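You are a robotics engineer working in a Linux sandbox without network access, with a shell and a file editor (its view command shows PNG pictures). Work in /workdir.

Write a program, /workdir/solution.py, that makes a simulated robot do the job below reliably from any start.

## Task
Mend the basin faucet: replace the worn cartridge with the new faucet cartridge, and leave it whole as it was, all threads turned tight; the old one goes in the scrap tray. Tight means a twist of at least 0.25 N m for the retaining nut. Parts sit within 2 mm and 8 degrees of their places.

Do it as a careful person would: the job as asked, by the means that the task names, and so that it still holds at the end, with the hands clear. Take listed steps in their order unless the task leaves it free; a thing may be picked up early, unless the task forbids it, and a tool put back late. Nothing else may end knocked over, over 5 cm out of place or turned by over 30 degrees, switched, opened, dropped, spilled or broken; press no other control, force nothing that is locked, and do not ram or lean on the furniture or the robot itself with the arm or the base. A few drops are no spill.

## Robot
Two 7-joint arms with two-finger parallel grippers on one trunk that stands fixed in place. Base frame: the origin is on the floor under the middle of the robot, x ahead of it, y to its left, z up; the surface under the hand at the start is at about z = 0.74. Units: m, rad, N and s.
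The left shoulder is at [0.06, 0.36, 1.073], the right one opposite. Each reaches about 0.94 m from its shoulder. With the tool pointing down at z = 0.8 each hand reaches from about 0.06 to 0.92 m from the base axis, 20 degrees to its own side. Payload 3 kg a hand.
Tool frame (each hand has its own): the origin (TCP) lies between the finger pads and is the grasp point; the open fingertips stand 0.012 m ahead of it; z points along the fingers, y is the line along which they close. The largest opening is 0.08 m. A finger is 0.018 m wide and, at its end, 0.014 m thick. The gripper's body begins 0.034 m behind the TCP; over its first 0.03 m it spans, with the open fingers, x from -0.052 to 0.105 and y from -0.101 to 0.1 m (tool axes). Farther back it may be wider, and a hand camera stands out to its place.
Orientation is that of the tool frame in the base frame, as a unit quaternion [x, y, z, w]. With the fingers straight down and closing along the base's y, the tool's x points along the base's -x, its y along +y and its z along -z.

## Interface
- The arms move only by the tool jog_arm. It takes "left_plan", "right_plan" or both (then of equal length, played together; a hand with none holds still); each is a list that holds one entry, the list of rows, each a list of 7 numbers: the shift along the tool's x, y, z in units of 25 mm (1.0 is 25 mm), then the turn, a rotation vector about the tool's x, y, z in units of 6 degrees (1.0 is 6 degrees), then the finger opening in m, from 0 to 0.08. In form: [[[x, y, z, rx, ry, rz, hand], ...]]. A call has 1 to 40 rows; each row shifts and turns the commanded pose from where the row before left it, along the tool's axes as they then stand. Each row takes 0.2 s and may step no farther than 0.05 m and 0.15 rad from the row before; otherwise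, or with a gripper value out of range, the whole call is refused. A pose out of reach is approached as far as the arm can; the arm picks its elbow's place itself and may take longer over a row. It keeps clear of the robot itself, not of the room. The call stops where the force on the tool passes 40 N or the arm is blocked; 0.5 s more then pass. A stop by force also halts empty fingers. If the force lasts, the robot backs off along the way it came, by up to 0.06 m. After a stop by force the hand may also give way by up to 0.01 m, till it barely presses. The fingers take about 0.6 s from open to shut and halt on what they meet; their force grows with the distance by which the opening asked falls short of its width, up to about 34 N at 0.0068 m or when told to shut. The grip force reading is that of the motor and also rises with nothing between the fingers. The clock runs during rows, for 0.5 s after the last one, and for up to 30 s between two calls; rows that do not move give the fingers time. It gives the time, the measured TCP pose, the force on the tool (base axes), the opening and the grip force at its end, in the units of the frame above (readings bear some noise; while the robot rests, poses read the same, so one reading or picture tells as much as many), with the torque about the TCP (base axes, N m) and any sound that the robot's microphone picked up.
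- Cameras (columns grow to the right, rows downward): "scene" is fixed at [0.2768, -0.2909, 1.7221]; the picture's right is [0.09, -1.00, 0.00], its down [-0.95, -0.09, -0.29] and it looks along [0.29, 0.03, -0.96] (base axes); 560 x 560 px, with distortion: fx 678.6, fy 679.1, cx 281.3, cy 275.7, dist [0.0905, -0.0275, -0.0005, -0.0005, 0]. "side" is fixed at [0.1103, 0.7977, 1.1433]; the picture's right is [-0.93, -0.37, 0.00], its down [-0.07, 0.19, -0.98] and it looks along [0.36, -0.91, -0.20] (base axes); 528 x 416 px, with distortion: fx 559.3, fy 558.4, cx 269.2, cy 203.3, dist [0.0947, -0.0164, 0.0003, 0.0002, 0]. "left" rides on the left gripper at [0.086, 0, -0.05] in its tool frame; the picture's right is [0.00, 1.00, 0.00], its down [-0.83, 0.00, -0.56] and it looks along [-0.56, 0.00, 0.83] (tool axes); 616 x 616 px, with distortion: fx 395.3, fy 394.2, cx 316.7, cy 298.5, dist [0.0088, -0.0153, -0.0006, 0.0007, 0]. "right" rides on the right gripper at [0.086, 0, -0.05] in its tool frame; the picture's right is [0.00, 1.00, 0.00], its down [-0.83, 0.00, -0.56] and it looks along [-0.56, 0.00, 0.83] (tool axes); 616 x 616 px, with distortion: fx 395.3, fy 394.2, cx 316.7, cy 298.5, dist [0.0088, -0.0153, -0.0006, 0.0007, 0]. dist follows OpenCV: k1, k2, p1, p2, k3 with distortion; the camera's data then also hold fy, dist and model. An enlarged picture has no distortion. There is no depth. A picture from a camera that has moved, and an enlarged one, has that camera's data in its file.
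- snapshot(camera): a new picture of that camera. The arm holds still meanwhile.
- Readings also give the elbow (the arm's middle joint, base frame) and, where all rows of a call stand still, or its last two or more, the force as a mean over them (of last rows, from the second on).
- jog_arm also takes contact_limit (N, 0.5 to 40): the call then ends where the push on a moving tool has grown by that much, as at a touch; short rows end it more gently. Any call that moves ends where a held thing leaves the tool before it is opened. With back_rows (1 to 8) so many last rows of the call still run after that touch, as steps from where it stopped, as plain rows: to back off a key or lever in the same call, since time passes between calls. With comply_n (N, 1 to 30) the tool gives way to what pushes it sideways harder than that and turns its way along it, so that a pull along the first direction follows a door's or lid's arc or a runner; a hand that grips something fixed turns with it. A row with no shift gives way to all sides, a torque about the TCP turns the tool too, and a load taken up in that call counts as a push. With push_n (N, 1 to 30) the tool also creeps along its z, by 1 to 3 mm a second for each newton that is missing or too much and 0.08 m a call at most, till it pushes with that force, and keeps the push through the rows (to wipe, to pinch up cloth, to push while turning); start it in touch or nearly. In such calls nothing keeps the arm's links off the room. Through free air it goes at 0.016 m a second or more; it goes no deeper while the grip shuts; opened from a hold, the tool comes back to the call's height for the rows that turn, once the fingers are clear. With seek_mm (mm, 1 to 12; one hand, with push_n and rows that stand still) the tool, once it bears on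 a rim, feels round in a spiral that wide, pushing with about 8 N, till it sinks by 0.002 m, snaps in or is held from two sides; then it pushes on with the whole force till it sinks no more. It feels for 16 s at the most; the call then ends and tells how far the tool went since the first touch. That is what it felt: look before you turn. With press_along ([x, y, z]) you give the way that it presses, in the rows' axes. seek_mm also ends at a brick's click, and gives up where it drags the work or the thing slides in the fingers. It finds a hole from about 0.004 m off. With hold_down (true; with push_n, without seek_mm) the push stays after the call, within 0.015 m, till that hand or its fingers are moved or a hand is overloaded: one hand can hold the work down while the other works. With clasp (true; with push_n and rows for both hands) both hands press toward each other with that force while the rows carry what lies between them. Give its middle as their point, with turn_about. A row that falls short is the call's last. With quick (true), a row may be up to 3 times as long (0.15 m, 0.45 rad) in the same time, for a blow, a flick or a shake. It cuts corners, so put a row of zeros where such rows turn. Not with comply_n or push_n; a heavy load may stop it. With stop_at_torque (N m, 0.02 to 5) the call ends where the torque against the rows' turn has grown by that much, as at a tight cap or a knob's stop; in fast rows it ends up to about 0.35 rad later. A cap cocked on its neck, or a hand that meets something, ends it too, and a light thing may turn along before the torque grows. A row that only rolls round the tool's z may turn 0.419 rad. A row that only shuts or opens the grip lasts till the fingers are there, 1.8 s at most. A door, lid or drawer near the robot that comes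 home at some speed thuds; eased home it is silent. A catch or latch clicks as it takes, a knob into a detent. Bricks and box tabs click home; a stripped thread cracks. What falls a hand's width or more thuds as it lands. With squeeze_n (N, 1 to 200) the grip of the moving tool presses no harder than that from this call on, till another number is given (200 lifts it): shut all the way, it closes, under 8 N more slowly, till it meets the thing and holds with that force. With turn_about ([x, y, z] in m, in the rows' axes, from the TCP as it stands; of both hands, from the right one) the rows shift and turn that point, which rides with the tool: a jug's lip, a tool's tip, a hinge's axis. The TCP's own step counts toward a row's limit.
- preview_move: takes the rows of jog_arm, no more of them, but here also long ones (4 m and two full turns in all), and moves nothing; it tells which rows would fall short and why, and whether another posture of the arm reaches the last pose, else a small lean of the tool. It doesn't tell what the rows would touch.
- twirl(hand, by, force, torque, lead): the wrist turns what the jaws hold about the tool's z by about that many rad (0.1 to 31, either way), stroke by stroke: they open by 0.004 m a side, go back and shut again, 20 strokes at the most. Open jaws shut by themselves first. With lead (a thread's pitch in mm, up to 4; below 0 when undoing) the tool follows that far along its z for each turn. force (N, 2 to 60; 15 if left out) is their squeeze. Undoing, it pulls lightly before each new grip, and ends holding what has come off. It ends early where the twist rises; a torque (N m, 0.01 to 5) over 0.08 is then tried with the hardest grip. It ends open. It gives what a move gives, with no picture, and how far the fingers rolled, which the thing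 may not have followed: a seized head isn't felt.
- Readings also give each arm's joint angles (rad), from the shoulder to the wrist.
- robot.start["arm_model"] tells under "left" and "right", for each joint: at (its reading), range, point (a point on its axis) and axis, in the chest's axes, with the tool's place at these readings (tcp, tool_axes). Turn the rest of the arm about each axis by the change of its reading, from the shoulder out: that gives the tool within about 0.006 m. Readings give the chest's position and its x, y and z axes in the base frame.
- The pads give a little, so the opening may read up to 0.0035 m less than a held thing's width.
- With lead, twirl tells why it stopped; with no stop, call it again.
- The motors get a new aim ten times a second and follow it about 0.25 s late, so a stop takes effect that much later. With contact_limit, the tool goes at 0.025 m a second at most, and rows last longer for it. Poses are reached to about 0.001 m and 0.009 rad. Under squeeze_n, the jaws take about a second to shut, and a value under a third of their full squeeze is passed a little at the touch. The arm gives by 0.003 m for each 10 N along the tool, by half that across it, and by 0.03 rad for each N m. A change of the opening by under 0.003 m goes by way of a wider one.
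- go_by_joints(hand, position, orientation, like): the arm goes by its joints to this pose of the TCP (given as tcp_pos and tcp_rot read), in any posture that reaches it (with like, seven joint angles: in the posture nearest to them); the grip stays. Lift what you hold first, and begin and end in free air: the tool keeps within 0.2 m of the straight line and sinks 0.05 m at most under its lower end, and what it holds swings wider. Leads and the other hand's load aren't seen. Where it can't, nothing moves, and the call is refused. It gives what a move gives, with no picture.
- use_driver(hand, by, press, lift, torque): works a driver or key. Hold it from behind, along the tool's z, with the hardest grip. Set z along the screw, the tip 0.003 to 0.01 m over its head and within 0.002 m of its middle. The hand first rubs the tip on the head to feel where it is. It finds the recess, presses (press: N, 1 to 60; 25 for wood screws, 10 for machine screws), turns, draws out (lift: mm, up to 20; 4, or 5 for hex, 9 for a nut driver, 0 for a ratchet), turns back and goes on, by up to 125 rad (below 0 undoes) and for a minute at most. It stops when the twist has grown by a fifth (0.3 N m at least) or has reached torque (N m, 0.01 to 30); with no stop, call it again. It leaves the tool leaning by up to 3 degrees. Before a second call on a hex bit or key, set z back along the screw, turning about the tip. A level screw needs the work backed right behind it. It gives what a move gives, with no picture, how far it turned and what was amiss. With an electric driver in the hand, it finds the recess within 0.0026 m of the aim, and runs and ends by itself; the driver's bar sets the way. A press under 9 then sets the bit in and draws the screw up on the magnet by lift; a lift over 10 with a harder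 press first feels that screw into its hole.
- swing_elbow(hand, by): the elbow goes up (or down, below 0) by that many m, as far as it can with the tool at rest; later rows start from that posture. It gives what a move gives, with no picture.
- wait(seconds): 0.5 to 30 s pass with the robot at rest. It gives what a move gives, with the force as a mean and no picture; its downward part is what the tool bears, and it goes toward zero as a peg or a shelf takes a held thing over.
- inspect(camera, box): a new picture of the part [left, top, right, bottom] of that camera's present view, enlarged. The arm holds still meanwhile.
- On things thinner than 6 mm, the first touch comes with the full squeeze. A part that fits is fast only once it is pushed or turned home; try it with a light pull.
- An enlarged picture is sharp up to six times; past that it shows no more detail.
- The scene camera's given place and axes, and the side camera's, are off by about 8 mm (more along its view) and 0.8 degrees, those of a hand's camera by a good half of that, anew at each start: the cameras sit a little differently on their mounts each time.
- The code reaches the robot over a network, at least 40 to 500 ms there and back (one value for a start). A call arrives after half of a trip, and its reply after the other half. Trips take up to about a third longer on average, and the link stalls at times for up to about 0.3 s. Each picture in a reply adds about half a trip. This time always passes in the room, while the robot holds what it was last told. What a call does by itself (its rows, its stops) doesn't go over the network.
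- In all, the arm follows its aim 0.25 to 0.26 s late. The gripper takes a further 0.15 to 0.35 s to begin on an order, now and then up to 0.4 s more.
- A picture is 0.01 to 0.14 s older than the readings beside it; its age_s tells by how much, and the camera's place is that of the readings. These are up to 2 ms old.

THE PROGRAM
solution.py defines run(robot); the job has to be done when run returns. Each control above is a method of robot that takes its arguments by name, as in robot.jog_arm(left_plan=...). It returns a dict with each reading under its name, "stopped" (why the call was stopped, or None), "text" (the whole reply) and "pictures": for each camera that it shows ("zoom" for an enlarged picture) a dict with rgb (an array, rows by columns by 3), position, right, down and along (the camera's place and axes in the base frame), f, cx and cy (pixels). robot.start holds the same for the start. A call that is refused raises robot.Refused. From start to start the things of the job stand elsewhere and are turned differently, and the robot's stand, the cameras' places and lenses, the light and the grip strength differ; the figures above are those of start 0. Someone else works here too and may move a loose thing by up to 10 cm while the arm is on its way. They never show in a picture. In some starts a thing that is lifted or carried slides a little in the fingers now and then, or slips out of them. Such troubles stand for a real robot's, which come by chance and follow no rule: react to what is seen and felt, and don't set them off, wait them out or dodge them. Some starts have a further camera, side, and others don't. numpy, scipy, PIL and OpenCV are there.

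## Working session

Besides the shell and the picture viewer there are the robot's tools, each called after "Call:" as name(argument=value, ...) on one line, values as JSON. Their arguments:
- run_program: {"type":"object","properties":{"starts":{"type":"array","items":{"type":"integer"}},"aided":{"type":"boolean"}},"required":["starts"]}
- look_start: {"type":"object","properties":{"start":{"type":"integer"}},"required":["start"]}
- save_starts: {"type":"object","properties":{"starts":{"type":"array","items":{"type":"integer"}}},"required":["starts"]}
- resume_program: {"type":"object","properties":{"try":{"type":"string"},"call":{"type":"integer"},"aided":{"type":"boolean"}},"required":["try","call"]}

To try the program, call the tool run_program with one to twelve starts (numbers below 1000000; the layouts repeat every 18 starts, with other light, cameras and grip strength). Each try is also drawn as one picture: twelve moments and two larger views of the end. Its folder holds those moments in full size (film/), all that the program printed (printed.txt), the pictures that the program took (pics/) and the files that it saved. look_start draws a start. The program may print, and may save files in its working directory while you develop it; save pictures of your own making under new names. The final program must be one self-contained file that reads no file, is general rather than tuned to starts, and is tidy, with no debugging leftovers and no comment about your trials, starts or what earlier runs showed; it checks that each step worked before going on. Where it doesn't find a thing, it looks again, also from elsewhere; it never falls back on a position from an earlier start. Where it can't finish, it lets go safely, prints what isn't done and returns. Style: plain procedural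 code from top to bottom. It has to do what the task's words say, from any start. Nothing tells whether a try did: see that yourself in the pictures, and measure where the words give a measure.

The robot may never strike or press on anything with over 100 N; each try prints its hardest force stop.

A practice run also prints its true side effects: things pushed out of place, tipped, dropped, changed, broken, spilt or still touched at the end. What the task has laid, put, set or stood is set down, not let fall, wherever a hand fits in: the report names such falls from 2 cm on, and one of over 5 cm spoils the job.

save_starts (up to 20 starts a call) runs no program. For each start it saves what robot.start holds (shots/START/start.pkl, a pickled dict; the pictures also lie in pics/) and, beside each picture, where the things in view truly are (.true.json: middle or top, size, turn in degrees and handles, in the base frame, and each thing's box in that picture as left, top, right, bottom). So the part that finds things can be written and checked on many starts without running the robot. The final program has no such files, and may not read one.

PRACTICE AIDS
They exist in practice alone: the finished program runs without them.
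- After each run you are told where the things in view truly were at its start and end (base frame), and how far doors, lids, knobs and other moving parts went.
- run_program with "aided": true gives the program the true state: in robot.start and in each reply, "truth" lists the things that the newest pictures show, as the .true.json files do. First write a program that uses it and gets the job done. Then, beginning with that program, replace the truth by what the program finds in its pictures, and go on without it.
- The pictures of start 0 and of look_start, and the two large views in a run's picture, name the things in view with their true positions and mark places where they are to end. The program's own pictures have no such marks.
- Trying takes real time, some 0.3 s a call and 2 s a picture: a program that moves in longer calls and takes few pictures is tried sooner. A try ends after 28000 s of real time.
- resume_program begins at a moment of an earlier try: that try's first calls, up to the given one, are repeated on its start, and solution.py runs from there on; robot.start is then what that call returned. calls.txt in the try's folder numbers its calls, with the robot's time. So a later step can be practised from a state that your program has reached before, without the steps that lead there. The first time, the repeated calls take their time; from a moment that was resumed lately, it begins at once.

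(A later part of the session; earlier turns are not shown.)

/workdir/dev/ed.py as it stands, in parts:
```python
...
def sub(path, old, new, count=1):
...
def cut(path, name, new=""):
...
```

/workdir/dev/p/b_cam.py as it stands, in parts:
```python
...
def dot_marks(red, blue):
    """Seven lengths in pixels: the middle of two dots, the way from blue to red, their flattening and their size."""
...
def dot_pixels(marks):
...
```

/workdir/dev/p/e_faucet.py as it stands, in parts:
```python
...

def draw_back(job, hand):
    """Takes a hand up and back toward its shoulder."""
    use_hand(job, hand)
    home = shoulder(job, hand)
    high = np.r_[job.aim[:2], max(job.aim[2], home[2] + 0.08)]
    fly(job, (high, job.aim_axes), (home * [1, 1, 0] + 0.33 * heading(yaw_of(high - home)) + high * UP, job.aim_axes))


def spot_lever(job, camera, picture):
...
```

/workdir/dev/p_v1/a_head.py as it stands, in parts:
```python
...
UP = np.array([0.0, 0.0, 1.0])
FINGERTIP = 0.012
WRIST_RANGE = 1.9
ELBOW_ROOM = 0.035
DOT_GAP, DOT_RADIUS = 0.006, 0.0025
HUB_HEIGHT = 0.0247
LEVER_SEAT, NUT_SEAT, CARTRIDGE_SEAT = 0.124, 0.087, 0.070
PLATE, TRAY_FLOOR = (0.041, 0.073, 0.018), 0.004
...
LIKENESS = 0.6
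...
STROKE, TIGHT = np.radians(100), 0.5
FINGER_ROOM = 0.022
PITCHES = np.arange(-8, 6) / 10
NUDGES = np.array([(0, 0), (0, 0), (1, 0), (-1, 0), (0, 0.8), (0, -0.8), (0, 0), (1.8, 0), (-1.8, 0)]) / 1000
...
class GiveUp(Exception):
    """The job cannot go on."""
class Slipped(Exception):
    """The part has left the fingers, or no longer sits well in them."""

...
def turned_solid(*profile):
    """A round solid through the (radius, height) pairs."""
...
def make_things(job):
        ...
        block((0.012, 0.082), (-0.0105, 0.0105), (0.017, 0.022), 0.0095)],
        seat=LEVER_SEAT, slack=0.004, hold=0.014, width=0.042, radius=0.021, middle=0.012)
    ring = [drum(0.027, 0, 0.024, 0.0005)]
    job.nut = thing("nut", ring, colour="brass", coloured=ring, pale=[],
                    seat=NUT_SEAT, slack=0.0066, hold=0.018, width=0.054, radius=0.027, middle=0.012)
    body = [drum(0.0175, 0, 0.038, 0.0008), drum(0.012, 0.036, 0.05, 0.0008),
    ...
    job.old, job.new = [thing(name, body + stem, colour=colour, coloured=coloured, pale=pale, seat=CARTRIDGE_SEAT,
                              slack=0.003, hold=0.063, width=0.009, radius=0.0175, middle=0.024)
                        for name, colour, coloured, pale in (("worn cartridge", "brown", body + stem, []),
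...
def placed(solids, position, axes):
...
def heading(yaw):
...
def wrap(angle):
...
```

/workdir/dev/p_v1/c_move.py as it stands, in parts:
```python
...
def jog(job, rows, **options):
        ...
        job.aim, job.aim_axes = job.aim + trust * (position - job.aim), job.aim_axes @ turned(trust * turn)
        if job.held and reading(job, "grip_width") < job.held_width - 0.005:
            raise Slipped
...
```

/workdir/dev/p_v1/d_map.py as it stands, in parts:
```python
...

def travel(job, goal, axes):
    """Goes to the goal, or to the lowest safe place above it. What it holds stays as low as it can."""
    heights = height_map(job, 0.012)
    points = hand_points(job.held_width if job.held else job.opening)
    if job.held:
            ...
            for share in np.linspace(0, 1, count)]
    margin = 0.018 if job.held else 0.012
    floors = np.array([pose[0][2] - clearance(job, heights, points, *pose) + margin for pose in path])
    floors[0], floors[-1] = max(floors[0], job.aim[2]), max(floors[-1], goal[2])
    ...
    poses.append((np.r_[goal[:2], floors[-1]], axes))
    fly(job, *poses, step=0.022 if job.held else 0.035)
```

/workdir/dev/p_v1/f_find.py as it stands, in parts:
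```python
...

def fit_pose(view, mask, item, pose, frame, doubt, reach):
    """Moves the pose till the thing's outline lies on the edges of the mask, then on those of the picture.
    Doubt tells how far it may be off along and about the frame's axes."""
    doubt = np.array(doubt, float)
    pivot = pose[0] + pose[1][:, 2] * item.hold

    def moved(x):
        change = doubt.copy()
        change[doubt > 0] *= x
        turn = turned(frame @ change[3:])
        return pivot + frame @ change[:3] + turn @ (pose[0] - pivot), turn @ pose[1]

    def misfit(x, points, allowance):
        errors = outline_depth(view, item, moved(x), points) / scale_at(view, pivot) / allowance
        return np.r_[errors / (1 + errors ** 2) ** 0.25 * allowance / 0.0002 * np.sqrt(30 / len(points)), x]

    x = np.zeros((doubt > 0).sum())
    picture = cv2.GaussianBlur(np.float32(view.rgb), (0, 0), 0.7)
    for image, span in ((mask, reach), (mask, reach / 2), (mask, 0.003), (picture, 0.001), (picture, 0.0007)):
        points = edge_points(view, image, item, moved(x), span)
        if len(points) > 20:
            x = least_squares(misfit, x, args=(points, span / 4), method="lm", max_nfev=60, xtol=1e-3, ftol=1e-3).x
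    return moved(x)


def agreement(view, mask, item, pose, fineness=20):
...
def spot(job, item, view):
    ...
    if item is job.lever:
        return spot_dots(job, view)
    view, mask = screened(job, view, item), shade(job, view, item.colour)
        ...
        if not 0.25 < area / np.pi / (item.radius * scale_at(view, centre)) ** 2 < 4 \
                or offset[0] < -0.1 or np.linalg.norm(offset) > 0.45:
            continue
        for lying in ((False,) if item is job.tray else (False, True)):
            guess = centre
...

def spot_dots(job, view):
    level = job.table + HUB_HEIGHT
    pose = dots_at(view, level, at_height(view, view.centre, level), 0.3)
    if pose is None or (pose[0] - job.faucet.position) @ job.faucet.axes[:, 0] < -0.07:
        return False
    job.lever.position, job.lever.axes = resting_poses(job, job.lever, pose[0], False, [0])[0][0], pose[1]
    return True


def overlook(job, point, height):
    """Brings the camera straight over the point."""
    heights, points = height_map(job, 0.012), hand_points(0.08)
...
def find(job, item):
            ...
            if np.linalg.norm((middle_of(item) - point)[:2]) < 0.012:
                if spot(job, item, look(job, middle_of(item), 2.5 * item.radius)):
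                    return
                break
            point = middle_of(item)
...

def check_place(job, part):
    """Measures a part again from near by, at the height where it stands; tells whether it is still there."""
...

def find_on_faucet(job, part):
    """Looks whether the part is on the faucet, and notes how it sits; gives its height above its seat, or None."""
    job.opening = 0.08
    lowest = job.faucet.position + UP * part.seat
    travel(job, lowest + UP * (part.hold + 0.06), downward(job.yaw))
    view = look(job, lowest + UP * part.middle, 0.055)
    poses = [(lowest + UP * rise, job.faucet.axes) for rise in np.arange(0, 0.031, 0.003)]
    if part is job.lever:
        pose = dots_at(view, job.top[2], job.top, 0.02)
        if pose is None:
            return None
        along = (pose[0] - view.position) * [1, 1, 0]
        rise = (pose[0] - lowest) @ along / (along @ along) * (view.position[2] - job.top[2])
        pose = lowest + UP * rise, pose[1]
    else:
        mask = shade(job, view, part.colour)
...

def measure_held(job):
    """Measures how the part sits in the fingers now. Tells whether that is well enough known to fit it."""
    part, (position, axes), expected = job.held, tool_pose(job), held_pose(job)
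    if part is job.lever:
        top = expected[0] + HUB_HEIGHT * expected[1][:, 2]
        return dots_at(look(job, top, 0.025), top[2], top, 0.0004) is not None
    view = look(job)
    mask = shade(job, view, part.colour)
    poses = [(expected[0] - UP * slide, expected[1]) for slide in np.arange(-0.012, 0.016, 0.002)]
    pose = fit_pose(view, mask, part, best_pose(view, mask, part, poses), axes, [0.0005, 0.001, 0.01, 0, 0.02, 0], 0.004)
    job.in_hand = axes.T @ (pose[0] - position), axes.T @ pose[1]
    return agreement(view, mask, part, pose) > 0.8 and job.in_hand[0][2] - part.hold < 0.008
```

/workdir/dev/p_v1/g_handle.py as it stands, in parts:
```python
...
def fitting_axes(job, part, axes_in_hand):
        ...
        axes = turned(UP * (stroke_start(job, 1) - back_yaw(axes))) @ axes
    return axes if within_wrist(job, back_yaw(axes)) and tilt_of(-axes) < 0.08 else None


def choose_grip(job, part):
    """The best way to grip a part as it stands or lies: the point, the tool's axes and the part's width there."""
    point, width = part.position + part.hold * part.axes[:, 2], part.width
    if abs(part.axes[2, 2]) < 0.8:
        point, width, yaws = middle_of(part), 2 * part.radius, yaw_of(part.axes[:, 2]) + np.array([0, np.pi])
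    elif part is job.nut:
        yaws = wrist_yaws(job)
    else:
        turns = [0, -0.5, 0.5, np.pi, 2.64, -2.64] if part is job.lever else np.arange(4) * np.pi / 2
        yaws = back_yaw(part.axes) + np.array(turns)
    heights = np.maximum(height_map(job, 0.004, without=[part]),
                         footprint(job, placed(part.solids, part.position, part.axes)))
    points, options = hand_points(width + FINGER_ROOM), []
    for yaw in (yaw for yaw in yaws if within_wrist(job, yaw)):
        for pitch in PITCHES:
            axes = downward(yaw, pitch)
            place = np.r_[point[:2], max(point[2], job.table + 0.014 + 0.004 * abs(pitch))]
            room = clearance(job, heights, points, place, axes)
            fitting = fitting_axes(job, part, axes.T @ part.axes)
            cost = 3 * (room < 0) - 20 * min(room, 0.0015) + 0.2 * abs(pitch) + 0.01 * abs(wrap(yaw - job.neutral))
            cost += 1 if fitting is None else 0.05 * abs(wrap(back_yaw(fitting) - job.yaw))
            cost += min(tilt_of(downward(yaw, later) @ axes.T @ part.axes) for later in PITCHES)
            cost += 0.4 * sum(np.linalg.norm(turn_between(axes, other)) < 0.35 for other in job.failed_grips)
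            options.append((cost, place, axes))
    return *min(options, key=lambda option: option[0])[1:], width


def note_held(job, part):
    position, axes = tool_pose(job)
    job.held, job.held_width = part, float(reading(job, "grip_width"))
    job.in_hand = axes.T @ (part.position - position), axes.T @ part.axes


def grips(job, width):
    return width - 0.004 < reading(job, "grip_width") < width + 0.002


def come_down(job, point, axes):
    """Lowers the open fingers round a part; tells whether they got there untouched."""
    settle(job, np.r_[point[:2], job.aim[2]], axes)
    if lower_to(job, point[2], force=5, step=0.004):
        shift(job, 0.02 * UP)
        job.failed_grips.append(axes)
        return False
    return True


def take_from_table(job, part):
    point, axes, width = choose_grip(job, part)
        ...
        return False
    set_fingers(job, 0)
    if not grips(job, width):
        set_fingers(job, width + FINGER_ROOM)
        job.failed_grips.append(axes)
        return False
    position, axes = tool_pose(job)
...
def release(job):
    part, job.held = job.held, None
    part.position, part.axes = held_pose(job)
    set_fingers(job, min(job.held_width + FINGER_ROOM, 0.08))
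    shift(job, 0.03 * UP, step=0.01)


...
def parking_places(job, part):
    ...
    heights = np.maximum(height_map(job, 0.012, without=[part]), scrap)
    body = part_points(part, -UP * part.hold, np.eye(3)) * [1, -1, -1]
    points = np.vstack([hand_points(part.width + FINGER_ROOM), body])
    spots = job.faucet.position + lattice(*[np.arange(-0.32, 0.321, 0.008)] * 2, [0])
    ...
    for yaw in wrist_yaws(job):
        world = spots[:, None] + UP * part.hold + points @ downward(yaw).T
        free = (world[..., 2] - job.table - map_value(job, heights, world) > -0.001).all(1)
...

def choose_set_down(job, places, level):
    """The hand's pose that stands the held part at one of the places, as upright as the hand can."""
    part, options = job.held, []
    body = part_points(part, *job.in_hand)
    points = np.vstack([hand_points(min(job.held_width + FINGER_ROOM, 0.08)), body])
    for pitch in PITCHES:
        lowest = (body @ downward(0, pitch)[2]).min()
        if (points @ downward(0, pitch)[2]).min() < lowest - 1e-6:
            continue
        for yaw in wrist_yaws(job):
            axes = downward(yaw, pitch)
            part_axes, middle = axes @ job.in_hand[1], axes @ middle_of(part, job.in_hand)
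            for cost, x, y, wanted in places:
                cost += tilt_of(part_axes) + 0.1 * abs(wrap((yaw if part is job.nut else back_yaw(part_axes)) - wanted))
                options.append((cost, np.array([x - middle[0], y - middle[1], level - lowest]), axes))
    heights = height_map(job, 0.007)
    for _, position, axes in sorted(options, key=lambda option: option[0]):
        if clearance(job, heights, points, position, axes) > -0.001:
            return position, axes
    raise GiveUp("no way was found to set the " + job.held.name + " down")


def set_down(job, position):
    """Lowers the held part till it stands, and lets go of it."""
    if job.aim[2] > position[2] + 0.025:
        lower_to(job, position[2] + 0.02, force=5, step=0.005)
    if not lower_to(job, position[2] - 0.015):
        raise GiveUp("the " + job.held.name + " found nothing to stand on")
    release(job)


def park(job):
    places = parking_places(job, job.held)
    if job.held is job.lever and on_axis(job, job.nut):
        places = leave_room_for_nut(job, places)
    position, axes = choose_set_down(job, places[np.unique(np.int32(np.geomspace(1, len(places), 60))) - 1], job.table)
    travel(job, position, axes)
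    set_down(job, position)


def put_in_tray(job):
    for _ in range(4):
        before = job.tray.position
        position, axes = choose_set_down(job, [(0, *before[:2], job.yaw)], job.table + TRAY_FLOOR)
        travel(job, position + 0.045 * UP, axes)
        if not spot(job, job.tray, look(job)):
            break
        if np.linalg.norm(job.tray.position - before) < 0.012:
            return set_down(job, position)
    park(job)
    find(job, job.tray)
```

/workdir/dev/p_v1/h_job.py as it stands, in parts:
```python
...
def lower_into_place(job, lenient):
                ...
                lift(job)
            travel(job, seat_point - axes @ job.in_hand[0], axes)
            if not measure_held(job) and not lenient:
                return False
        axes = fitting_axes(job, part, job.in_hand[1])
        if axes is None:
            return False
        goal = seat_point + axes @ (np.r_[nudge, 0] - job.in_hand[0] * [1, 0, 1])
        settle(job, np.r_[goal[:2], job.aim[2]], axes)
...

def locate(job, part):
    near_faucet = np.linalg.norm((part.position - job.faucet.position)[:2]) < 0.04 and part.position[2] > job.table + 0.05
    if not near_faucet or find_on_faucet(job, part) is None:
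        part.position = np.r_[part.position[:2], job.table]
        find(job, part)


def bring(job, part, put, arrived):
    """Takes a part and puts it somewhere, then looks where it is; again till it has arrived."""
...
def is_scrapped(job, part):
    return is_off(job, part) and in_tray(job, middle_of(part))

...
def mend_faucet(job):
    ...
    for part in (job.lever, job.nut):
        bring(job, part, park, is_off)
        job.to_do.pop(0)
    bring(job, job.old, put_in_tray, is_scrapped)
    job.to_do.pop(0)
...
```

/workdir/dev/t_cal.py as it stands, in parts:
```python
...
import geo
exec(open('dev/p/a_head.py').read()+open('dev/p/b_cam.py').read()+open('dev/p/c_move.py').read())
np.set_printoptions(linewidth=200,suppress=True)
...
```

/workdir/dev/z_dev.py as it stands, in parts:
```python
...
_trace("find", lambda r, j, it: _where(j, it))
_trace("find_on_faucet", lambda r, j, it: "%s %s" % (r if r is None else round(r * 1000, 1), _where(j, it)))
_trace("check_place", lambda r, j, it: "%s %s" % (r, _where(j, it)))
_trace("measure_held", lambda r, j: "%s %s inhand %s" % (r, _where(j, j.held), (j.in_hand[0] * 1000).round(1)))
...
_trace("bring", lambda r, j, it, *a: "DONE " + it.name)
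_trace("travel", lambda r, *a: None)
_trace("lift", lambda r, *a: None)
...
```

```bash
cd /workdir && cat > /tmp/e.py <<'E'
exec(open('/workdir/dev/ed.py').read())
sub('a_head.py','DOT_GAP, DOT_RADIUS = 0.006, 0.0025\n','DOT_GAP, DOT_RADIUS = 0.006, 0.00238\nDOT_NOISE = np.array([0.2, 0.2, 0.05, 0.05, 0.014, 0.014, 0.04]) / 1000\n')
sub('a_head.py','FINGER_ROOM = 0.022\n','FINGER_ROOM, SQUEEZE = 0.022, 0.008\n')
sub('a_head.py','''        seat=LEVER_SEAT, slack=0.004, hold=0.014, width=0.042, radius=0.021, middle=0.012)''',
'''        dots=[turned_solid((DOT_RADIUS, HUB_HEIGHT)) + [0, side * DOT_GAP / 2, 0] for side in (-1, 1)],
        seat=LEVER_SEAT, slack=0.004, hold=0.005, spare=0.01, width=0.042, radius=0.021, middle=0.008)''')
sub('a_head.py','slack=0.0066, hold=0.018, width','slack=0.0066, hold=0.018, spare=0.004, width')
sub('a_head.py','slack=0.003, hold=0.063, width=0.009, radius=0.0175, middle=0.024)','slack=0.003, hold=0.063, spare=0.003, width=0.009, radius=0.0175, middle=0.024)')
sub('a_head.py','''    """The part has left the fingers, or no longer sits well in them."""''','''    """The part has left the fingers."""''')
sub('c_move.py','reading(job, "grip_width") < job.held_width - 0.005:','reading(job, "grip_width") < job.opening + 0.0015:')
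cut('c_move.py','fly','''
def fly(job, *poses):
    """A move through free air. With a part in hand it is slow and ends at a touch; tells whether it got through."""
    keep_elbow_in(job, [*poses, (poses[-1][0] - 0.04 * UP, poses[-1][1])])
    stopped = move(job, *poses, step=0.015, contact_limit=8) if job.held else move(job, *poses)
    if stopped and not job.held:
        raise GiveUp("the arm was stopped on its way: " + stopped)
    return not stopped
''')
sub('d_map.py','def travel(job, goal, axes):','def travel(job, goal, axes, margin=0.012):')
sub('d_map.py','    margin = 0.018 if job.held else 0.012\n','')
sub('d_map.py','    fly(job, *poses, step=0.022 if job.held else 0.035)','    return fly(job, *poses)')
sub('d_map.py','hand_points(job.held_width if job.held else job.opening)','hand_points(max(job.opening, reading(job, "grip_width")))')
cut('e_faucet.py','draw_back','''
def draw_back(job, hand):
    """Takes a hand up and back toward its shoulder."""
    use_hand(job, hand)
    home = shoulder(job, hand)
    raised = np.r_[job.aim[:2], max(job.aim[2] + 0.01, job.table + 0.3)]
    fly(job, (raised, job.aim_axes), (home + 0.33 * heading(yaw_of(job.aim - home)) + 0.08 * UP, job.aim_axes))
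''')
# ---- fitting
sub('f_find.py','''def fit_pose(view, mask, item, pose, frame, doubt, reach):
    """Moves the pose till the thing's outline lies on the edges of the mask, then on those of the picture.
    Doubt tells how far it may be off along and about the frame's axes."""
    doubt = np.array(doubt, float)
    pivot = pose[0] + pose[1][:, 2] * item.hold

    def moved(x):
        change = doubt.copy()
        change[doubt > 0] *= x
        turn = turned(frame @ change[3:])
        return pivot + frame @ change[:3] + turn @ (pose[0] - pivot), turn @ pose[1]

    def misfit(x, points, allowance):
        errors = outline_depth(view, item, moved(x), points) / scale_at(view, pivot) / allowance
        return np.r_[errors / (1 + errors ** 2) ** 0.25 * allowance / 0.0002 * np.sqrt(30 / len(points)), x]

    x = np.zeros((doubt > 0).sum())
''','''def moved(item, pose, frame, doubt, x):
    """The pose shifted along the frame's axes and turned about them, by x times each doubt that is not zero."""
    change = np.array(doubt, float)
    change[change > 0] *= x
    pivot, turn = pose[0] + pose[1][:, 2] * max(item.hold, item.middle), turned(frame @ change[3:])
    return pivot + frame @ change[:3] + turn @ (pose[0] - pivot), turn @ pose[1]


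def fit_pose(view, mask, item, pose, frame, doubt, reach):
    """Moves the pose till the thing's outline lies on the edges of the mask, then on those of the picture."""
    def misfit(x, points, allowance):
        errors = outline_depth(view, item, moved(item, pose, frame, doubt, x), points) / scale_at(view, pose[0])
        return np.r_[errors / (1 + (errors / allowance) ** 2) ** 0.25 / 0.0002 * np.sqrt(30 / len(points)), x]

    x = np.zeros(np.count_nonzero(doubt))
''')
sub('f_find.py','edge_points(view, image, item, moved(x), span)','edge_points(view, image, item, moved(item, pose, frame, doubt, x), span)')
sub('f_find.py','''    return moved(x)

''','''    return moved(item, pose, frame, doubt, x)


def fit_lever(lever, sights, pose, frame, doubt):
    """The lever's pose that gives its dots the marks seen in these views."""
    def misfit(x):
        dots, errors = placed(lever.dots, *moved(lever, pose, frame, doubt, x)), [x]
        for view, marks in sights:
            rims = [project(view, dot) for dot in dots]
            expected = dot_marks(*[(rim.mean(0), np.cov(rim.T, bias=True) / 2) for rim in rims])
            errors.append((expected - marks) / scale_at(view, pose[0]) / DOT_NOISE)
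        return np.concatenate(errors)

    fits = [least_squares(misfit, [0, 0, 0, 0, pitch, 0], method="lm") for pitch in (-2, -1, 0, 1, 2)]
    return moved(lever, pose, frame, doubt, min(fits, key=lambda fit: fit.cost).x)

''')
cut('f_find.py','dots_at','''
def sight_dots(job, near, within):
    """An enlarged view of the lever's dots with their marks, in a list; it is empty if none show near that point."""
    view = look(job)
    scale = scale_at(view, near)
    for marks in dot_pairs(view, scale)[:4]:
        offset = (marks[:2] - project(view, near)) / scale
        if np.linalg.norm(offset) < within:
            point = near + offset @ view.axes[:2]
            close = corrected(enlarge(job, job.hand, view, point, 0.02), job.mount)
            for close_marks in dot_pairs(close, scale_at(close, point))[:1]:
                return [(close, close_marks)]
    return []


def lever_from_dots(view, marks, level):
    """The pose of an upright lever whose dots show so at that level."""
    red, blue = at_height(view, dot_pixels(marks), level)
    return (red + blue) / 2 - HUB_HEIGHT * UP, turned(UP * (yaw_of(red - blue) + np.pi / 2))


def top_of(pose):
    return pose[0] + HUB_HEIGHT * pose[1][:, 2]


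def measure_lever(job):
    """Looks at the lever from above and at a slant, and notes how it stands or leans; tells whether it is there."""
    lever, sights = job.lever, []
    top = top_of((lever.position, lever.axes))
    overlook(job, top, top[2] - job.table + 0.15)
    sights += sight_dots(job, top, 0.045)
    if not sights:
        return False
    pose = lever_from_dots(*sights[0], top[2])
    yaw = job.neutral + np.clip(wrap(back_yaw(pose[1]) - job.neutral), -WRIST_RANGE, WRIST_RANGE)
    travel(job, top_of(pose) + 0.04 * UP, downward(yaw))
    sights += sight_dots(job, top_of(pose), 0.04)
    lever.position, lever.axes = fit_lever(lever, sights, pose, pose[1], [0.03, 0.03, 0.03, 0.2, 0.5, 0.5])
    if tilt_of(lever.axes) < 0.07:
        lever.position, lever.axes = lever_from_dots(*sights[-1], top_of((lever.position, lever.axes))[2])
    return True
''')
cut('f_find.py','spot_dots','''
def spot_dots(job, view):
    level = job.table + HUB_HEIGHT
    for marks in dot_pairs(view, scale_at(view, at_height(view, view.centre, level))):
        pose = lever_from_dots(view, marks, level)
        offset = (pose[0] - job.faucet.position) @ job.faucet.axes
        if offset[0] > -0.07 and np.linalg.norm(offset) < 0.45:
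            job.lever.position, job.lever.axes = pose
            return True
    return False
''')
sub('f_find.py','''                if spot(job, item, look(job, middle_of(item), 2.5 * item.radius)):
                    return
''','''                if measure_lever(job) if item is job.lever \\
                        else spot(job, item, look(job, middle_of(item), 2.5 * item.radius)):
                    return
''')
cut('f_find.py','check_place','''
def check_place(job, item):
    """Measures a thing again from near by, if enough of it is in sight; tells whether it may still be there."""
    pose = item.position, item.axes
    if item is job.lever:
        sights = sight_dots(job, top_of(pose), 0.01)
        if sights:
            item.position, item.axes = fit_lever(item, sights, pose, np.eye(3), [0.005, 0.005, 1e-4, 1e-3, 1e-3, 0.1])
        return bool(sights)
    view = look(job) if over_faucet(job, item) else screened(job, look(job), item)
    pixels = pixels_round(view, item, pose, 0, 3)
    if visible(view, pixels[outline_depth(view, item, pose, pixels) > 0]).mean() < 0.45:
        return True
    mask = shade(job, view, item.colour)
    pose = fit_pose(view, mask, item, pose, np.eye(3), [0.005, 0.005, 0, 0, 0, 0], 0.005)
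    there = agreement(view, mask, item, pose) > LIKENESS
    if there:
        item.position, item.axes = pose
    return there
''')
cut('f_find.py','on_axis','''
def over_faucet(job, part):
    return np.linalg.norm((part.position - job.faucet.position)[:2]) < 0.06 and part.position[2] > job.table + 0.05


def on_axis(job, part):
    return over_faucet(job, part) and np.linalg.norm((part.position - job.faucet.position)[:2]) < 0.008 \\
        and tilt_of(part.axes) < 0.12
''')
cut('f_find.py','find_on_faucet','''
def find_on_faucet(job, part):
    """Looks whether the part is on the faucet, and notes how it sits."""
    seat(job, part)
    if part is job.lever:
        return measure_lever(job) and over_faucet(job, part)
    job.opening = 0.08
    travel(job, part.position + UP * (part.hold + 0.06), downward(job.yaw))
    view = look(job, middle_of(part), 0.055)
    mask = shade(job, view, part.colour)
    poses = [(part.position + UP * rise, part.axes) for rise in np.arange(0, 0.031, 0.003)]
    pose = fit_pose(view, mask, part, best_pose(view, mask, part, poses), np.eye(3), [0.0005, 0.0005, 0.01, 0, 0, 0], 0.004)
    part.position, part.axes = pose
    return agreement(view, mask, part, pose) > LIKENESS
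''')
cut('f_find.py','measure_held','''
def measure_held(job):
    """Measures how the part sits in the fingers now; tells whether it could."""
    part, (position, axes), pose = job.held, tool_pose(job), held_pose(job)
    if part is job.lever:
        sights = sight_dots(job, top_of(pose), 0.04)
        if not sights:
            return False
        pose = fit_lever(part, sights, pose, axes, [0.001, 0.001, 0.008, 0.01, 0.5, 0.05])
    else:
        view = look(job)
        mask = shade(job, view, part.colour)
        poses = [(pose[0] - UP * slide, pose[1]) for slide in np.arange(-0.012, 0.018, 0.002)]
        pose = fit_pose(view, mask, part, best_pose(view, mask, part, poses), axes,
                        [0.0005, 0.001, 0.01, 0, 0.02, 0], 0.004)
        if agreement(view, mask, part, pose) < 0.75:
            return False
    job.in_hand = axes.T @ (pose[0] - position), axes.T @ pose[1]
    return True
''')
# ---- handling
sub('g_handle.py','''    return axes if within_wrist(job, back_yaw(axes)) and tilt_of(-axes) < 0.08 else None''',
'''    return axes if within_wrist(job, back_yaw(axes)) and tilt_of(-axes) < (0.06 if part is job.nut else 0.15) else None''')
cut('g_handle.py','choose_grip','''
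def choose_grip(job, part):
    """The best way to grip a part as it stands or lies: the point, the tool's axes and the part's width there."""
    point, width, tilt = part.position + part.hold * part.axes[:, 2], part.width, tilt_of(part.axes)
    if part is job.lever:
        yaws = back_yaw(part.axes) + np.array([0, -0.5, 0.5, np.pi, 2.64, -2.64] if tilt < 0.1 else [0, np.pi])
    elif np.sin(tilt) > (0.15 if part is job.nut else 0.6):
        point, width, yaws = middle_of(part), 2 * part.radius, yaw_of(part.axes[:, 2]) + np.array([0, np.pi])
    else:
        yaws = wrist_yaws(job) if part is job.nut else back_yaw(part.axes) + np.arange(4) * np.pi / 2
    heights = height_map(job, 0.004, without=[part])
    points, options = hand_points(width + FINGER_ROOM), []
    body = part_points(part, part.position, part.axes)
    for yaw in (yaw for yaw in yaws if within_wrist(job, yaw)):
        for pitch in PITCHES:
            axes = downward(yaw, pitch)
            room = min(clearance(job, heights, points, point, axes), ((body - point) @ axes[:, 2]).min() + 0.034)
            rise = np.clip(0.0015 - room, 0, part.spare)
            fitting = fitting_axes(job, part, axes.T @ part.axes)
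            cost = 3 * (room + rise < 0) - 20 * min(room + rise, 0.0015) + 0.2 * abs(pitch)
            cost += 0.01 * abs(wrap(yaw - job.neutral)) + 10 * rise
            cost += 1 if fitting is None else 0.05 * abs(wrap(back_yaw(fitting) - job.yaw)) + tilt_of(-fitting)
            cost += min(tilt_of(downward(yaw, later) @ axes.T @ part.axes) for later in PITCHES)
            cost += 0.4 * sum(np.linalg.norm(turn_between(axes, other)) < 0.35 for other in job.failed_grips)
            options.append((cost, point + rise * UP, axes))
    return *min(options, key=lambda option: option[0])[1:], width
''')
cut('g_handle.py','grips','''
def grips(job, width):
    return width - 0.004 < reading(job, "grip_width") < width + 0.002


def grip(job, width):
    """Squeezes something that wide with full force, but no farther, so that it can't be shot from the fingers."""
    set_fingers(job, width - SQUEEZE)
    if grips(job, width):
        return True
    set_fingers(job, width + FINGER_ROOM)
    return False
''')
cut('g_handle.py','come_down','''
def come_down(job, point, axes):
    """Lowers the open fingers round a part; tells whether they got there."""
    settle(job, np.r_[point[:2], job.aim[2]], axes)
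    if lower_to(job, point[2], force=5, step=0.004):
        there = job.aim[2] < point[2] + 0.002
        shift(job, UP * (0.001 if there else 0.02))
        return there
    return True
''')
cut('g_handle.py','take_from_table','''
def take_loose(job, part):
    point, axes, width = choose_grip(job, part)
    job.opening = width + FINGER_ROOM
    travel(job, point + 0.035 * UP, axes)
    before = part.position
    if not (check_place(job, part) and come_down(job, point + part.position - before, axes) and grip(job, width)):
        job.failed_grips.append(axes)
        return False
    position, axes = tool_pose(job)
    part.position = part.position - axes[:, 1] * ((middle_of(part) - position) @ axes[:, 1])
    if width == job.new.width:
        part.axes = turned(UP * wrap(4 * (back_yaw(axes) - back_yaw(part.axes))) / 4) @ part.axes
    check_place(job, part)
    note_held(job, part)
    return True
''')
sub('g_handle.py','''    set_fingers(job, 0)
    if not grips(job, part.width):
        set_fingers(job, part.width + FINGER_ROOM)
        return False
''','''    if not grip(job, part.width):
        return False
''')
sub('g_handle.py','''    job.held, job.held_width = part, float(reading(job, "grip_width"))
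    job.in_hand = axes.T @ (part.position - position), axes.T @ part.axes''','''    job.held, job.in_hand = part, (axes.T @ (part.position - position), axes.T @ part.axes)''')
cut('g_handle.py','release','''
def carry(job, goal, axes):
    """Takes the held part to just above the goal, higher after each bump; tells whether it could be measured there."""
    for margin in (0.018, 0.035, 0.06, 0.1):
        arrived = travel(job, goal, axes, margin)
        if not arrived:
            shift(job, 0.01 * UP, step=0.003, contact_limit=12)
        measured = measure_held(job)
        if arrived:
            return measured
    raise GiveUp("the " + job.held.name + " kept bumping into something")


def release_opening(job):
    return min(float(reading(job, "grip_width")) + FINGER_ROOM, 0.08)


def release(job):
    part, job.held = job.held, None
    part.position, part.axes = held_pose(job)
    set_fingers(job, release_opening(job))
    shift(job, 0.03 * UP, step=0.01)
''')
sub('g_handle.py','''    body = part_points(part, -UP * part.hold, np.eye(3)) * [1, -1, -1]
''','''    hold = max(part.hold, FINGERTIP)
    body = part_points(part, -UP * hold, np.eye(3)) * [1, -1, -1]
''')
sub('g_handle.py','world = spots[:, None] + UP * part.hold + points','world = spots[:, None] + UP * hold + points')
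cut('g_handle.py','choose_set_down','''
def choose_set_down(job, places, level):
    """The hand's pose that stands the held part at one of the places, as upright as the hand can."""
    part, options = job.held, []
    body = part_points(part, *job.in_hand)
    points = np.vstack([hand_points(release_opening(job)), body])
    for pitch in PITCHES:
        lowest = (points @ downward(0, pitch)[2]).min()
        fall = (body @ downward(0, pitch)[2]).min() - lowest
        for yaw in wrist_yaws(job) if fall < 0.012 else ():
            axes = downward(yaw, pitch)
            part_axes, middle = axes @ job.in_hand[1], axes @ middle_of(part, job.in_hand)
            turns = np.abs(wrap((yaw if part is job.nut else back_yaw(part_axes)) - places[:, 3]))
            costs = places[:, 0] + tilt_of(part_axes) + 10 * fall + 0.1 * turns
            options += [(cost, np.r_[place[1:3] - middle[:2], level - lowest], axes) for cost, place in zip(costs, places)]
    heights = height_map(job, 0.007)
    for _, position, axes in sorted(options, key=lambda option: option[0]):
        if clearance(job, heights, points, position, axes) > -0.001:
            return position, axes
    raise GiveUp("no way was found to set the " + job.held.name + " down")
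''')
cut('g_handle.py','set_down','''
def set_down(job, position):
    """Lowers the held part till it stands, and lets go of it."""
    if not lower_to(job, position[2] - 0.015):
        raise GiveUp("the " + job.held.name + " found nothing to stand on")
    if job.held is job.lever and tilt_of(held_pose(job)[1]) > 0.2:
        lower_to(job, job.table, force=14, step=0.002)
    release(job)
''')
cut('g_handle.py','park','''
def park(job):
    places = parking_places(job, job.held)
    if job.held is job.lever and on_axis(job, job.nut):
        places = leave_room_for_nut(job, places)
    places = places[np.unique(np.int32(np.geomspace(1, len(places), 60))) - 1]
    for _ in range(3):
        before = job.in_hand[1]
        position, axes = choose_set_down(job, places, job.table)
        carry(job, position, axes)
        if np.linalg.norm(turn_between(before, job.in_hand[1])) < 0.1:
            break
    set_down(job, position)
''')
cut('g_handle.py','put_in_tray','''
def put_in_tray(job):
    position, axes = choose_set_down(job, np.array([[0, *job.tray.position[:2], job.yaw]]), job.table + TRAY_FLOOR)
    carry(job, position + 0.045 * UP, axes)
    if check_place(job, job.tray):
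        set_down(job, position)
    else:
        park(job)
        find(job, job.tray)
''')
# ---- job
sub('h_job.py','''            travel(job, seat_point - axes @ job.in_hand[0], axes)
            if not measure_held(job) and not lenient:
                return False
''','''            sits_well = carry(job, seat_point - axes @ job.in_hand[0], axes) \\
                and job.in_hand[0][2] < part.hold + part.spare + 0.005
            if not sits_well and not lenient:
                return False
''')
sub('h_job.py','''        goal = seat_point + axes @ (np.r_[nudge, 0] - job.in_hand[0] * [1, 0, 1])''','''        goal = seat_point + axes @ (np.r_[nudge, 0] - job.in_hand[0] * [1, 0, 1])''')
cut('h_job.py','locate','''
def locate(job, part):
    """Finds a part that the hand has just let go of or lost."""
    last_seen = np.r_[part.position[:2], job.table], part.axes
    if not (over_faucet(job, part) and find_on_faucet(job, part)):
        part.position, part.axes = last_seen
        find(job, part)
''')
sub('h_job.py','take_from_table','take_loose')
sub('h_job.py','''            part.position, part.axes = held_pose(job)
            shift(job, 0.02 * UP, step=0.01)
''','''            part.position, part.axes = held_pose(job)
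            set_fingers(job, part.width + FINGER_ROOM)
            shift(job, 0.02 * UP, step=0.01)
''')
cut('h_job.py','is_off','''
def is_parked(job, part):
    return part.position[2] < job.table + 0.03 and tilt_of(part.axes) < 0.1 and not in_tray(job, part.position)
''')
sub('h_job.py','return is_off(job, part) and in_tray(job, middle_of(part))','return part.position[2] < job.table + 0.03 and in_tray(job, middle_of(part))')
sub('h_job.py','park, is_off','park, is_parked')
sub('h_job.py','''    bring(job, job.old, put_in_tray''','''    find(job, job.tray)
    bring(job, job.old, put_in_tray''')
sub('f_find.py','''                or offset[0] < -0.1 or np.linalg.norm(offset) > 0.45:
            continue
''','''                or offset[0] < -0.1 or np.linalg.norm(offset) > 0.45:
            continue
''')
E
python3 /tmp/e.py; sed -i 's/take_from_table/take_loose/; s/"%s %s" % (r if r is None else round(r \* 1000, 1), _where(j, it))/"%s %s" % (r, _where(j, it))/' dev/z_dev.py
python3 - <<'E'
s=open('/workdir/dev/z_dev.py').read()
s=s.replace('''_trace("travel", lambda r, *a: None)''','''_trace("travel", lambda r, *a: None if r else "BUMP")
_trace("measure_lever", lambda r, j: None if r else "FAILED")''')
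s=s.replace('''_trace("check_place", lambda r, j, it: "%s %s" % (r, _where(j, it)))''','''_trace("check_place", lambda r, j, it: "%s %s" % (r, _where(j, it)))''')
open('/workdir/dev/z_dev.py','w').write(s)
E
sh dev/mk.sh; grep -n "held_width" solution.py
```

```text
(no output)
```

Call:
run_program(starts=[2,1,7,8,9,5], aided=true)

```text
start 2: the program ran to its end; ended at 489 s after 238 calls; force stops 2, the hardest at 40 N; side effects: none; picture: runs/026_start2/film.png
truly, at the start (base frame, m): faucet cartridge middle [0.463, -0.182, 0.773], turned -138.0 degrees; retaining nut middle [0.64, -0.32, 0.839], turned -90.0 degrees; faucet lever middle [0.609, -0.32, 0.88], turned -90.0 degrees; worn cartridge middle [0.638, -0.32, 0.843], turned -90.0 degrees; scrap tray top [0.675, -0.13, 0.744], turned -87.0 degrees; number zero tile middle [0.525, 0.017, 0.789], turned -90.0 degrees; number three tile middle [0.525, 0.058, 0.789], turned -90.0 degrees; number nine tile middle [0.525, 0.099, 0.789], turned -90.0 degrees; number one tile middle [0.525, 0.14, 0.789], turned -90.0 degrees; oak number board middle [0.65, 0.14, 0.757], turned -90.0 degrees; number six tile middle [0.525, 0.181, 0.789], turned -90.0 degrees; scrap tray middle [0.675, -0.13, 0.757], turned -87.0 degrees; tile holder middle [0.525, 0.14, 0.754], turned -90.0 degrees; number zero tile middle [0.525, 0.222, 0.789], turned -90.0 degrees; measuring jug middle [0.22, -0.773, 1.02], turned 180.0 degrees
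truly, at the end (base frame, m): faucet cartridge middle [0.639, -0.32, 0.843], turned -90.0 degrees; retaining nut middle [0.538, -0.324, 0.752], turned -81.0 degrees; faucet lever middle [0.562, -0.446, 0.756], turned -16.0 degrees; worn cartridge middle [0.674, -0.129, 0.777], turned -95.0 degrees; scrap tray top [0.675, -0.13, 0.744], turned -87.0 degrees; number six tile middle [0.525, 0.181, 0.789], turned -90.0 degrees; number zero tile middle [0.525, 0.222, 0.789], turned -90.0 degrees; number one tile middle [0.525, 0.14, 0.789], turned -90.0 degrees; number eight tile middle [0.525, 0.263, 0.789], turned -90.0 degrees; number nine tile middle [0.525, 0.099, 0.789], turned -90.0 degrees; number three tile middle [0.525, 0.058, 0.789], turned -90.0 degrees; tile holder middle [0.525, 0.14, 0.754], turned -90.0 degrees; number zero tile middle [0.525, 0.017, 0.789], turned -90.0 degrees
Stopped: the nut could not be brought to its place
Not done: screw the nut tight; press the lever on

start 1: the program ran to its end; ended at 738 s after 330 calls; force stops 7, the hardest at 40 N; side effects: none; picture: runs/026_start1/film.png
truly, at the start (base frame, m): faucet cartridge middle [0.685, 0.191, 0.773], turned 175.0 degrees; retaining nut middle [0.75, 0.297, 0.839], turned -45.0 degrees; faucet lever middle [0.728, 0.275, 0.88], turned -45.0 degrees; worn cartridge middle [0.748, 0.296, 0.843], turned -45.0 degrees; scrap tray top [0.64, 0.456, 0.744], turned -42.0 degrees; number zero tile middle [0.43, 0.454, 0.789], turned -45.0 degrees; number three tile middle [0.401, 0.483, 0.789], turned -45.0 degrees; number nine tile middle [0.372, 0.512, 0.789], turned -45.0 degrees; measuring jug middle [0.773, -0.32, 1.02], turned -135.0 degrees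; number one tile middle [0.343, 0.541, 0.789], turned -45.0 degrees; number six tile middle [0.314, 0.57, 0.789], turned -45.0 degrees; tile holder middle [0.343, 0.541, 0.754], turned -45.0 degrees; number zero tile middle [0.285, 0.599, 0.789], turned -45.0 degrees; scrap tray middle [0.64, 0.456, 0.757], turned -42.0 degrees; oak number board middle [0.431, 0.629, 0.757], turned -45.0 degrees
truly, at the end (base frame, m): faucet cartridge middle [0.748, 0.295, 0.843], turned -45.0 degrees; retaining nut middle [0.75, 0.297, 0.839], turned 48.0 degrees; faucet lever middle [0.728, 0.275, 0.88], turned -45.0 degrees; worn cartridge middle [0.641, 0.454, 0.777], turned -44.0 degrees; scrap tray top [0.64, 0.456, 0.744], turned -42.0 degrees; number zero tile middle [0.43, 0.454, 0.789], turned -45.0 degrees; number three tile middle [0.401, 0.483, 0.789], turned -45.0 degrees; number nine tile middle [0.372, 0.512, 0.789], turned -45.0 degrees; spares tub lid middle [0.582, -0.511, 1.054], turned -135.0 degrees; spares tub middle [0.582, -0.511, 0.998], turned -135.0 degrees

start 7: the program ran to its end; ended at 536 s after 262 calls; force stops 0; side effects: none; picture: runs/026_start7/film.png
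truly, at the start (base frame, m): faucet cartridge middle [0.72, -0.043, 0.773], turned 144.0 degrees; retaining nut middle [0.74, -0.32, 0.839], turned -90.0 degrees; faucet lever middle [0.709, -0.32, 0.88], turned -90.0 degrees; worn cartridge middle [0.738, -0.32, 0.843], turned -90.0 degrees; scrap tray top [0.607, -0.226, 0.744], turned 84.0 degrees; number zero tile middle [0.625, 0.017, 0.789], turned -90.0 degrees; number three tile middle [0.625, 0.058, 0.789], turned -90.0 degrees; number nine tile middle [0.625, 0.099, 0.789], turned -90.0 degrees; number one tile middle [0.625, 0.14, 0.789], turned -90.0 degrees; number six tile middle [0.625, 0.181, 0.789], turned -90.0 degrees; measuring jug middle [0.32, -0.773, 1.02], turned 180.0 degrees; tile holder middle [0.625, 0.14, 0.754], turned -90.0 degrees; number zero tile middle [0.625, 0.222, 0.789], turned -90.0 degrees
truly, at the end (base frame, m): faucet cartridge middle [0.738, -0.32, 0.843], turned -90.0 degrees; retaining nut middle [0.74, -0.32, 0.839], turned 16.0 degrees; faucet lever middle [0.709, -0.32, 0.88], turned -90.0 degrees; worn cartridge middle [0.605, -0.227, 0.777], turned -86.0 degrees; scrap tray top [0.607, -0.226, 0.744], turned 84.0 degrees

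start 8: the program ran to its end; ended at 483 s after 231 calls; force stops 1, the hardest at 40 N; side effects: none; picture: runs/026_start8/film.png
truly, at the start (base frame, m): faucet cartridge middle [0.426, -0.355, 0.773], turned 138.0 degrees; retaining nut middle [0.59, -0.32, 0.839], turned -90.0 degrees; faucet lever middle [0.559, -0.32, 0.88], turned -90.0 degrees; worn cartridge middle [0.588, -0.32, 0.843], turned -90.0 degrees; scrap tray top [0.625, -0.13, 0.744], turned -87.0 degrees; number zero tile middle [0.475, 0.017, 0.789], turned -90.0 degrees; number three tile middle [0.475, 0.058, 0.789], turned -90.0 degrees; number nine tile middle [0.475, 0.099, 0.789], turned -90.0 degrees; number one tile middle [0.475, 0.14, 0.789], turned -90.0 degrees; number six tile middle [0.475, 0.181, 0.789], turned -90.0 degrees; tile holder middle [0.475, 0.14, 0.754], turned -90.0 degrees; scrap tray middle [0.625, -0.13, 0.757], turned -87.0 degrees; oak number board middle [0.6, 0.14, 0.757], turned -90.0 degrees; number zero tile middle [0.475, 0.222, 0.789], turned -90.0 degrees; measuring jug middle [0.17, -0.773, 1.02], turned 180.0 degrees
truly, at the end (base frame, m): faucet cartridge middle [0.589, -0.32, 0.843], turned -90.0 degrees; retaining nut middle [0.59, -0.32, 0.839], turned -88.0 degrees; faucet lever middle [0.559, -0.32, 0.88], turned -90.0 degrees; worn cartridge middle [0.623, -0.131, 0.777], turned -94.0 degrees; scrap tray top [0.625, -0.13, 0.744], turned -87.0 degrees; number one tile middle [0.475, 0.14, 0.789], turned -90.0 degrees; number nine tile middle [0.475, 0.099, 0.789], turned -90.0 degrees; number six tile middle [0.475, 0.181, 0.789], turned -90.0 degrees; number three tile middle [0.475, 0.058, 0.789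], turned -90.0 degrees; number zero tile middle [0.475, 0.222, 0.789], turned -90.0 degrees; number zero tile middle [0.475, 0.017, 0.789], turned -90.0 degrees; tile holder middle [0.475, 0.14, 0.754], turned -90.0 degrees

start 9: the program ran to its end; ended at 607 s after 265 calls; force stops 1, the hardest at 40 N; side effects: none; picture: runs/026_start9/film.png
truly, at the start (base frame, m): faucet cartridge middle [0.43, -0.19, 0.773], turned -34.0 degrees; retaining nut middle [0.54, -0.32, 0.839], turned -90.0 degrees; faucet lever middle [0.509, -0.32, 0.88], turned -90.0 degrees; worn cartridge middle [0.538, -0.32, 0.843], turned -90.0 degrees; scrap tray top [0.575, -0.13, 0.744], turned -87.0 degrees; number zero tile middle [0.425, 0.017, 0.789], turned -90.0 degrees; number three tile middle [0.425, 0.058, 0.789], turned -90.0 degrees; number nine tile middle [0.425, 0.099, 0.789], turned -90.0 degrees; measuring jug middle [0.12, -0.773, 1.02], turned 180.0 degrees; number one tile middle [0.425, 0.14, 0.789], turned -90.0 degrees; number six tile middle [0.425, 0.181, 0.789], turned -90.0 degrees; scrap tray middle [0.575, -0.13, 0.757], turned -87.0 degrees; tile holder middle [0.425, 0.14, 0.754], turned -90.0 degrees; number zero tile middle [0.425, 0.222, 0.789], turned -90.0 degrees; oak number board middle [0.55, 0.14, 0.757], turned -90.0 degrees
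truly, at the end (base frame, m): faucet cartridge middle [0.538, -0.321, 0.843], turned -90.0 degrees; retaining nut middle [0.54, -0.32, 0.839], turned -101.0 degrees; faucet lever middle [0.509, -0.32, 0.88], turned -90.0 degrees; worn cartridge middle [0.574, -0.129, 0.777], turned -94.0 degrees; scrap tray top [0.575, -0.13, 0.744], turned -87.0 degrees; number nine tile middle [0.425, 0.099, 0.789], turned -90.0 degrees; number one tile middle [0.425, 0.14, 0.789], turned -90.0 degrees; number three tile middle [0.425, 0.058, 0.789], turned -90.0 degrees; number six tile middle [0.425, 0.181, 0.789], turned -90.0 degrees; number zero tile middle [0.425, 0.017, 0.789], turned -90.0 degrees; number zero tile middle [0.425, 0.222, 0.789], turned -90.0 degrees; number eight tile middle [0.425, 0.263, 0.789], turned -90.0 degrees; tile holder middle [0.425, 0.14, 0.754], turned -90.0 degrees

start 5: the program ran to its end; ended at 1187 s after 531 calls; force stops 0; side effects: none; picture: runs/026_start5/film.png
truly, at the start (base frame, m): faucet cartridge middle [0.426, -0.095, 0.773], turned -133.0 degrees; retaining nut middle [0.59, -0.32, 0.839], turned -90.0 degrees; faucet lever middle [0.559, -0.32, 0.88], turned -90.0 degrees; worn cartridge middle [0.588, -0.32, 0.843], turned -90.0 degrees; scrap tray top [0.58, -0.132, 0.744], turned 124.0 degrees; number zero tile middle [0.475, 0.017, 0.789], turned -90.0 degrees; number three tile middle [0.475, 0.058, 0.789], turned -90.0 degrees; number nine tile middle [0.475, 0.099, 0.789], turned -90.0 degrees; number one tile middle [0.475, 0.14, 0.789], turned -90.0 degrees; number six tile middle [0.475, 0.181, 0.789], turned -90.0 degrees; oak number board middle [0.6, 0.14, 0.757], turned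 -90.0 degrees; scrap tray middle [0.58, -0.132, 0.757], turned 124.0 degrees; tile holder middle [0.475, 0.14, 0.754], turned -90.0 degrees; number zero tile middle [0.475, 0.222, 0.789], turned -90.0 degrees; measuring jug middle [0.17, -0.773, 1.02], turned 180.0 degrees; leaflet middle [0.796, -0.243, 0.873], turned -88.0 degrees
truly, at the end (base frame, m): 
Stopped: the nut could not be brought to its place
Not done: screw the nut tight; press the lever on
```

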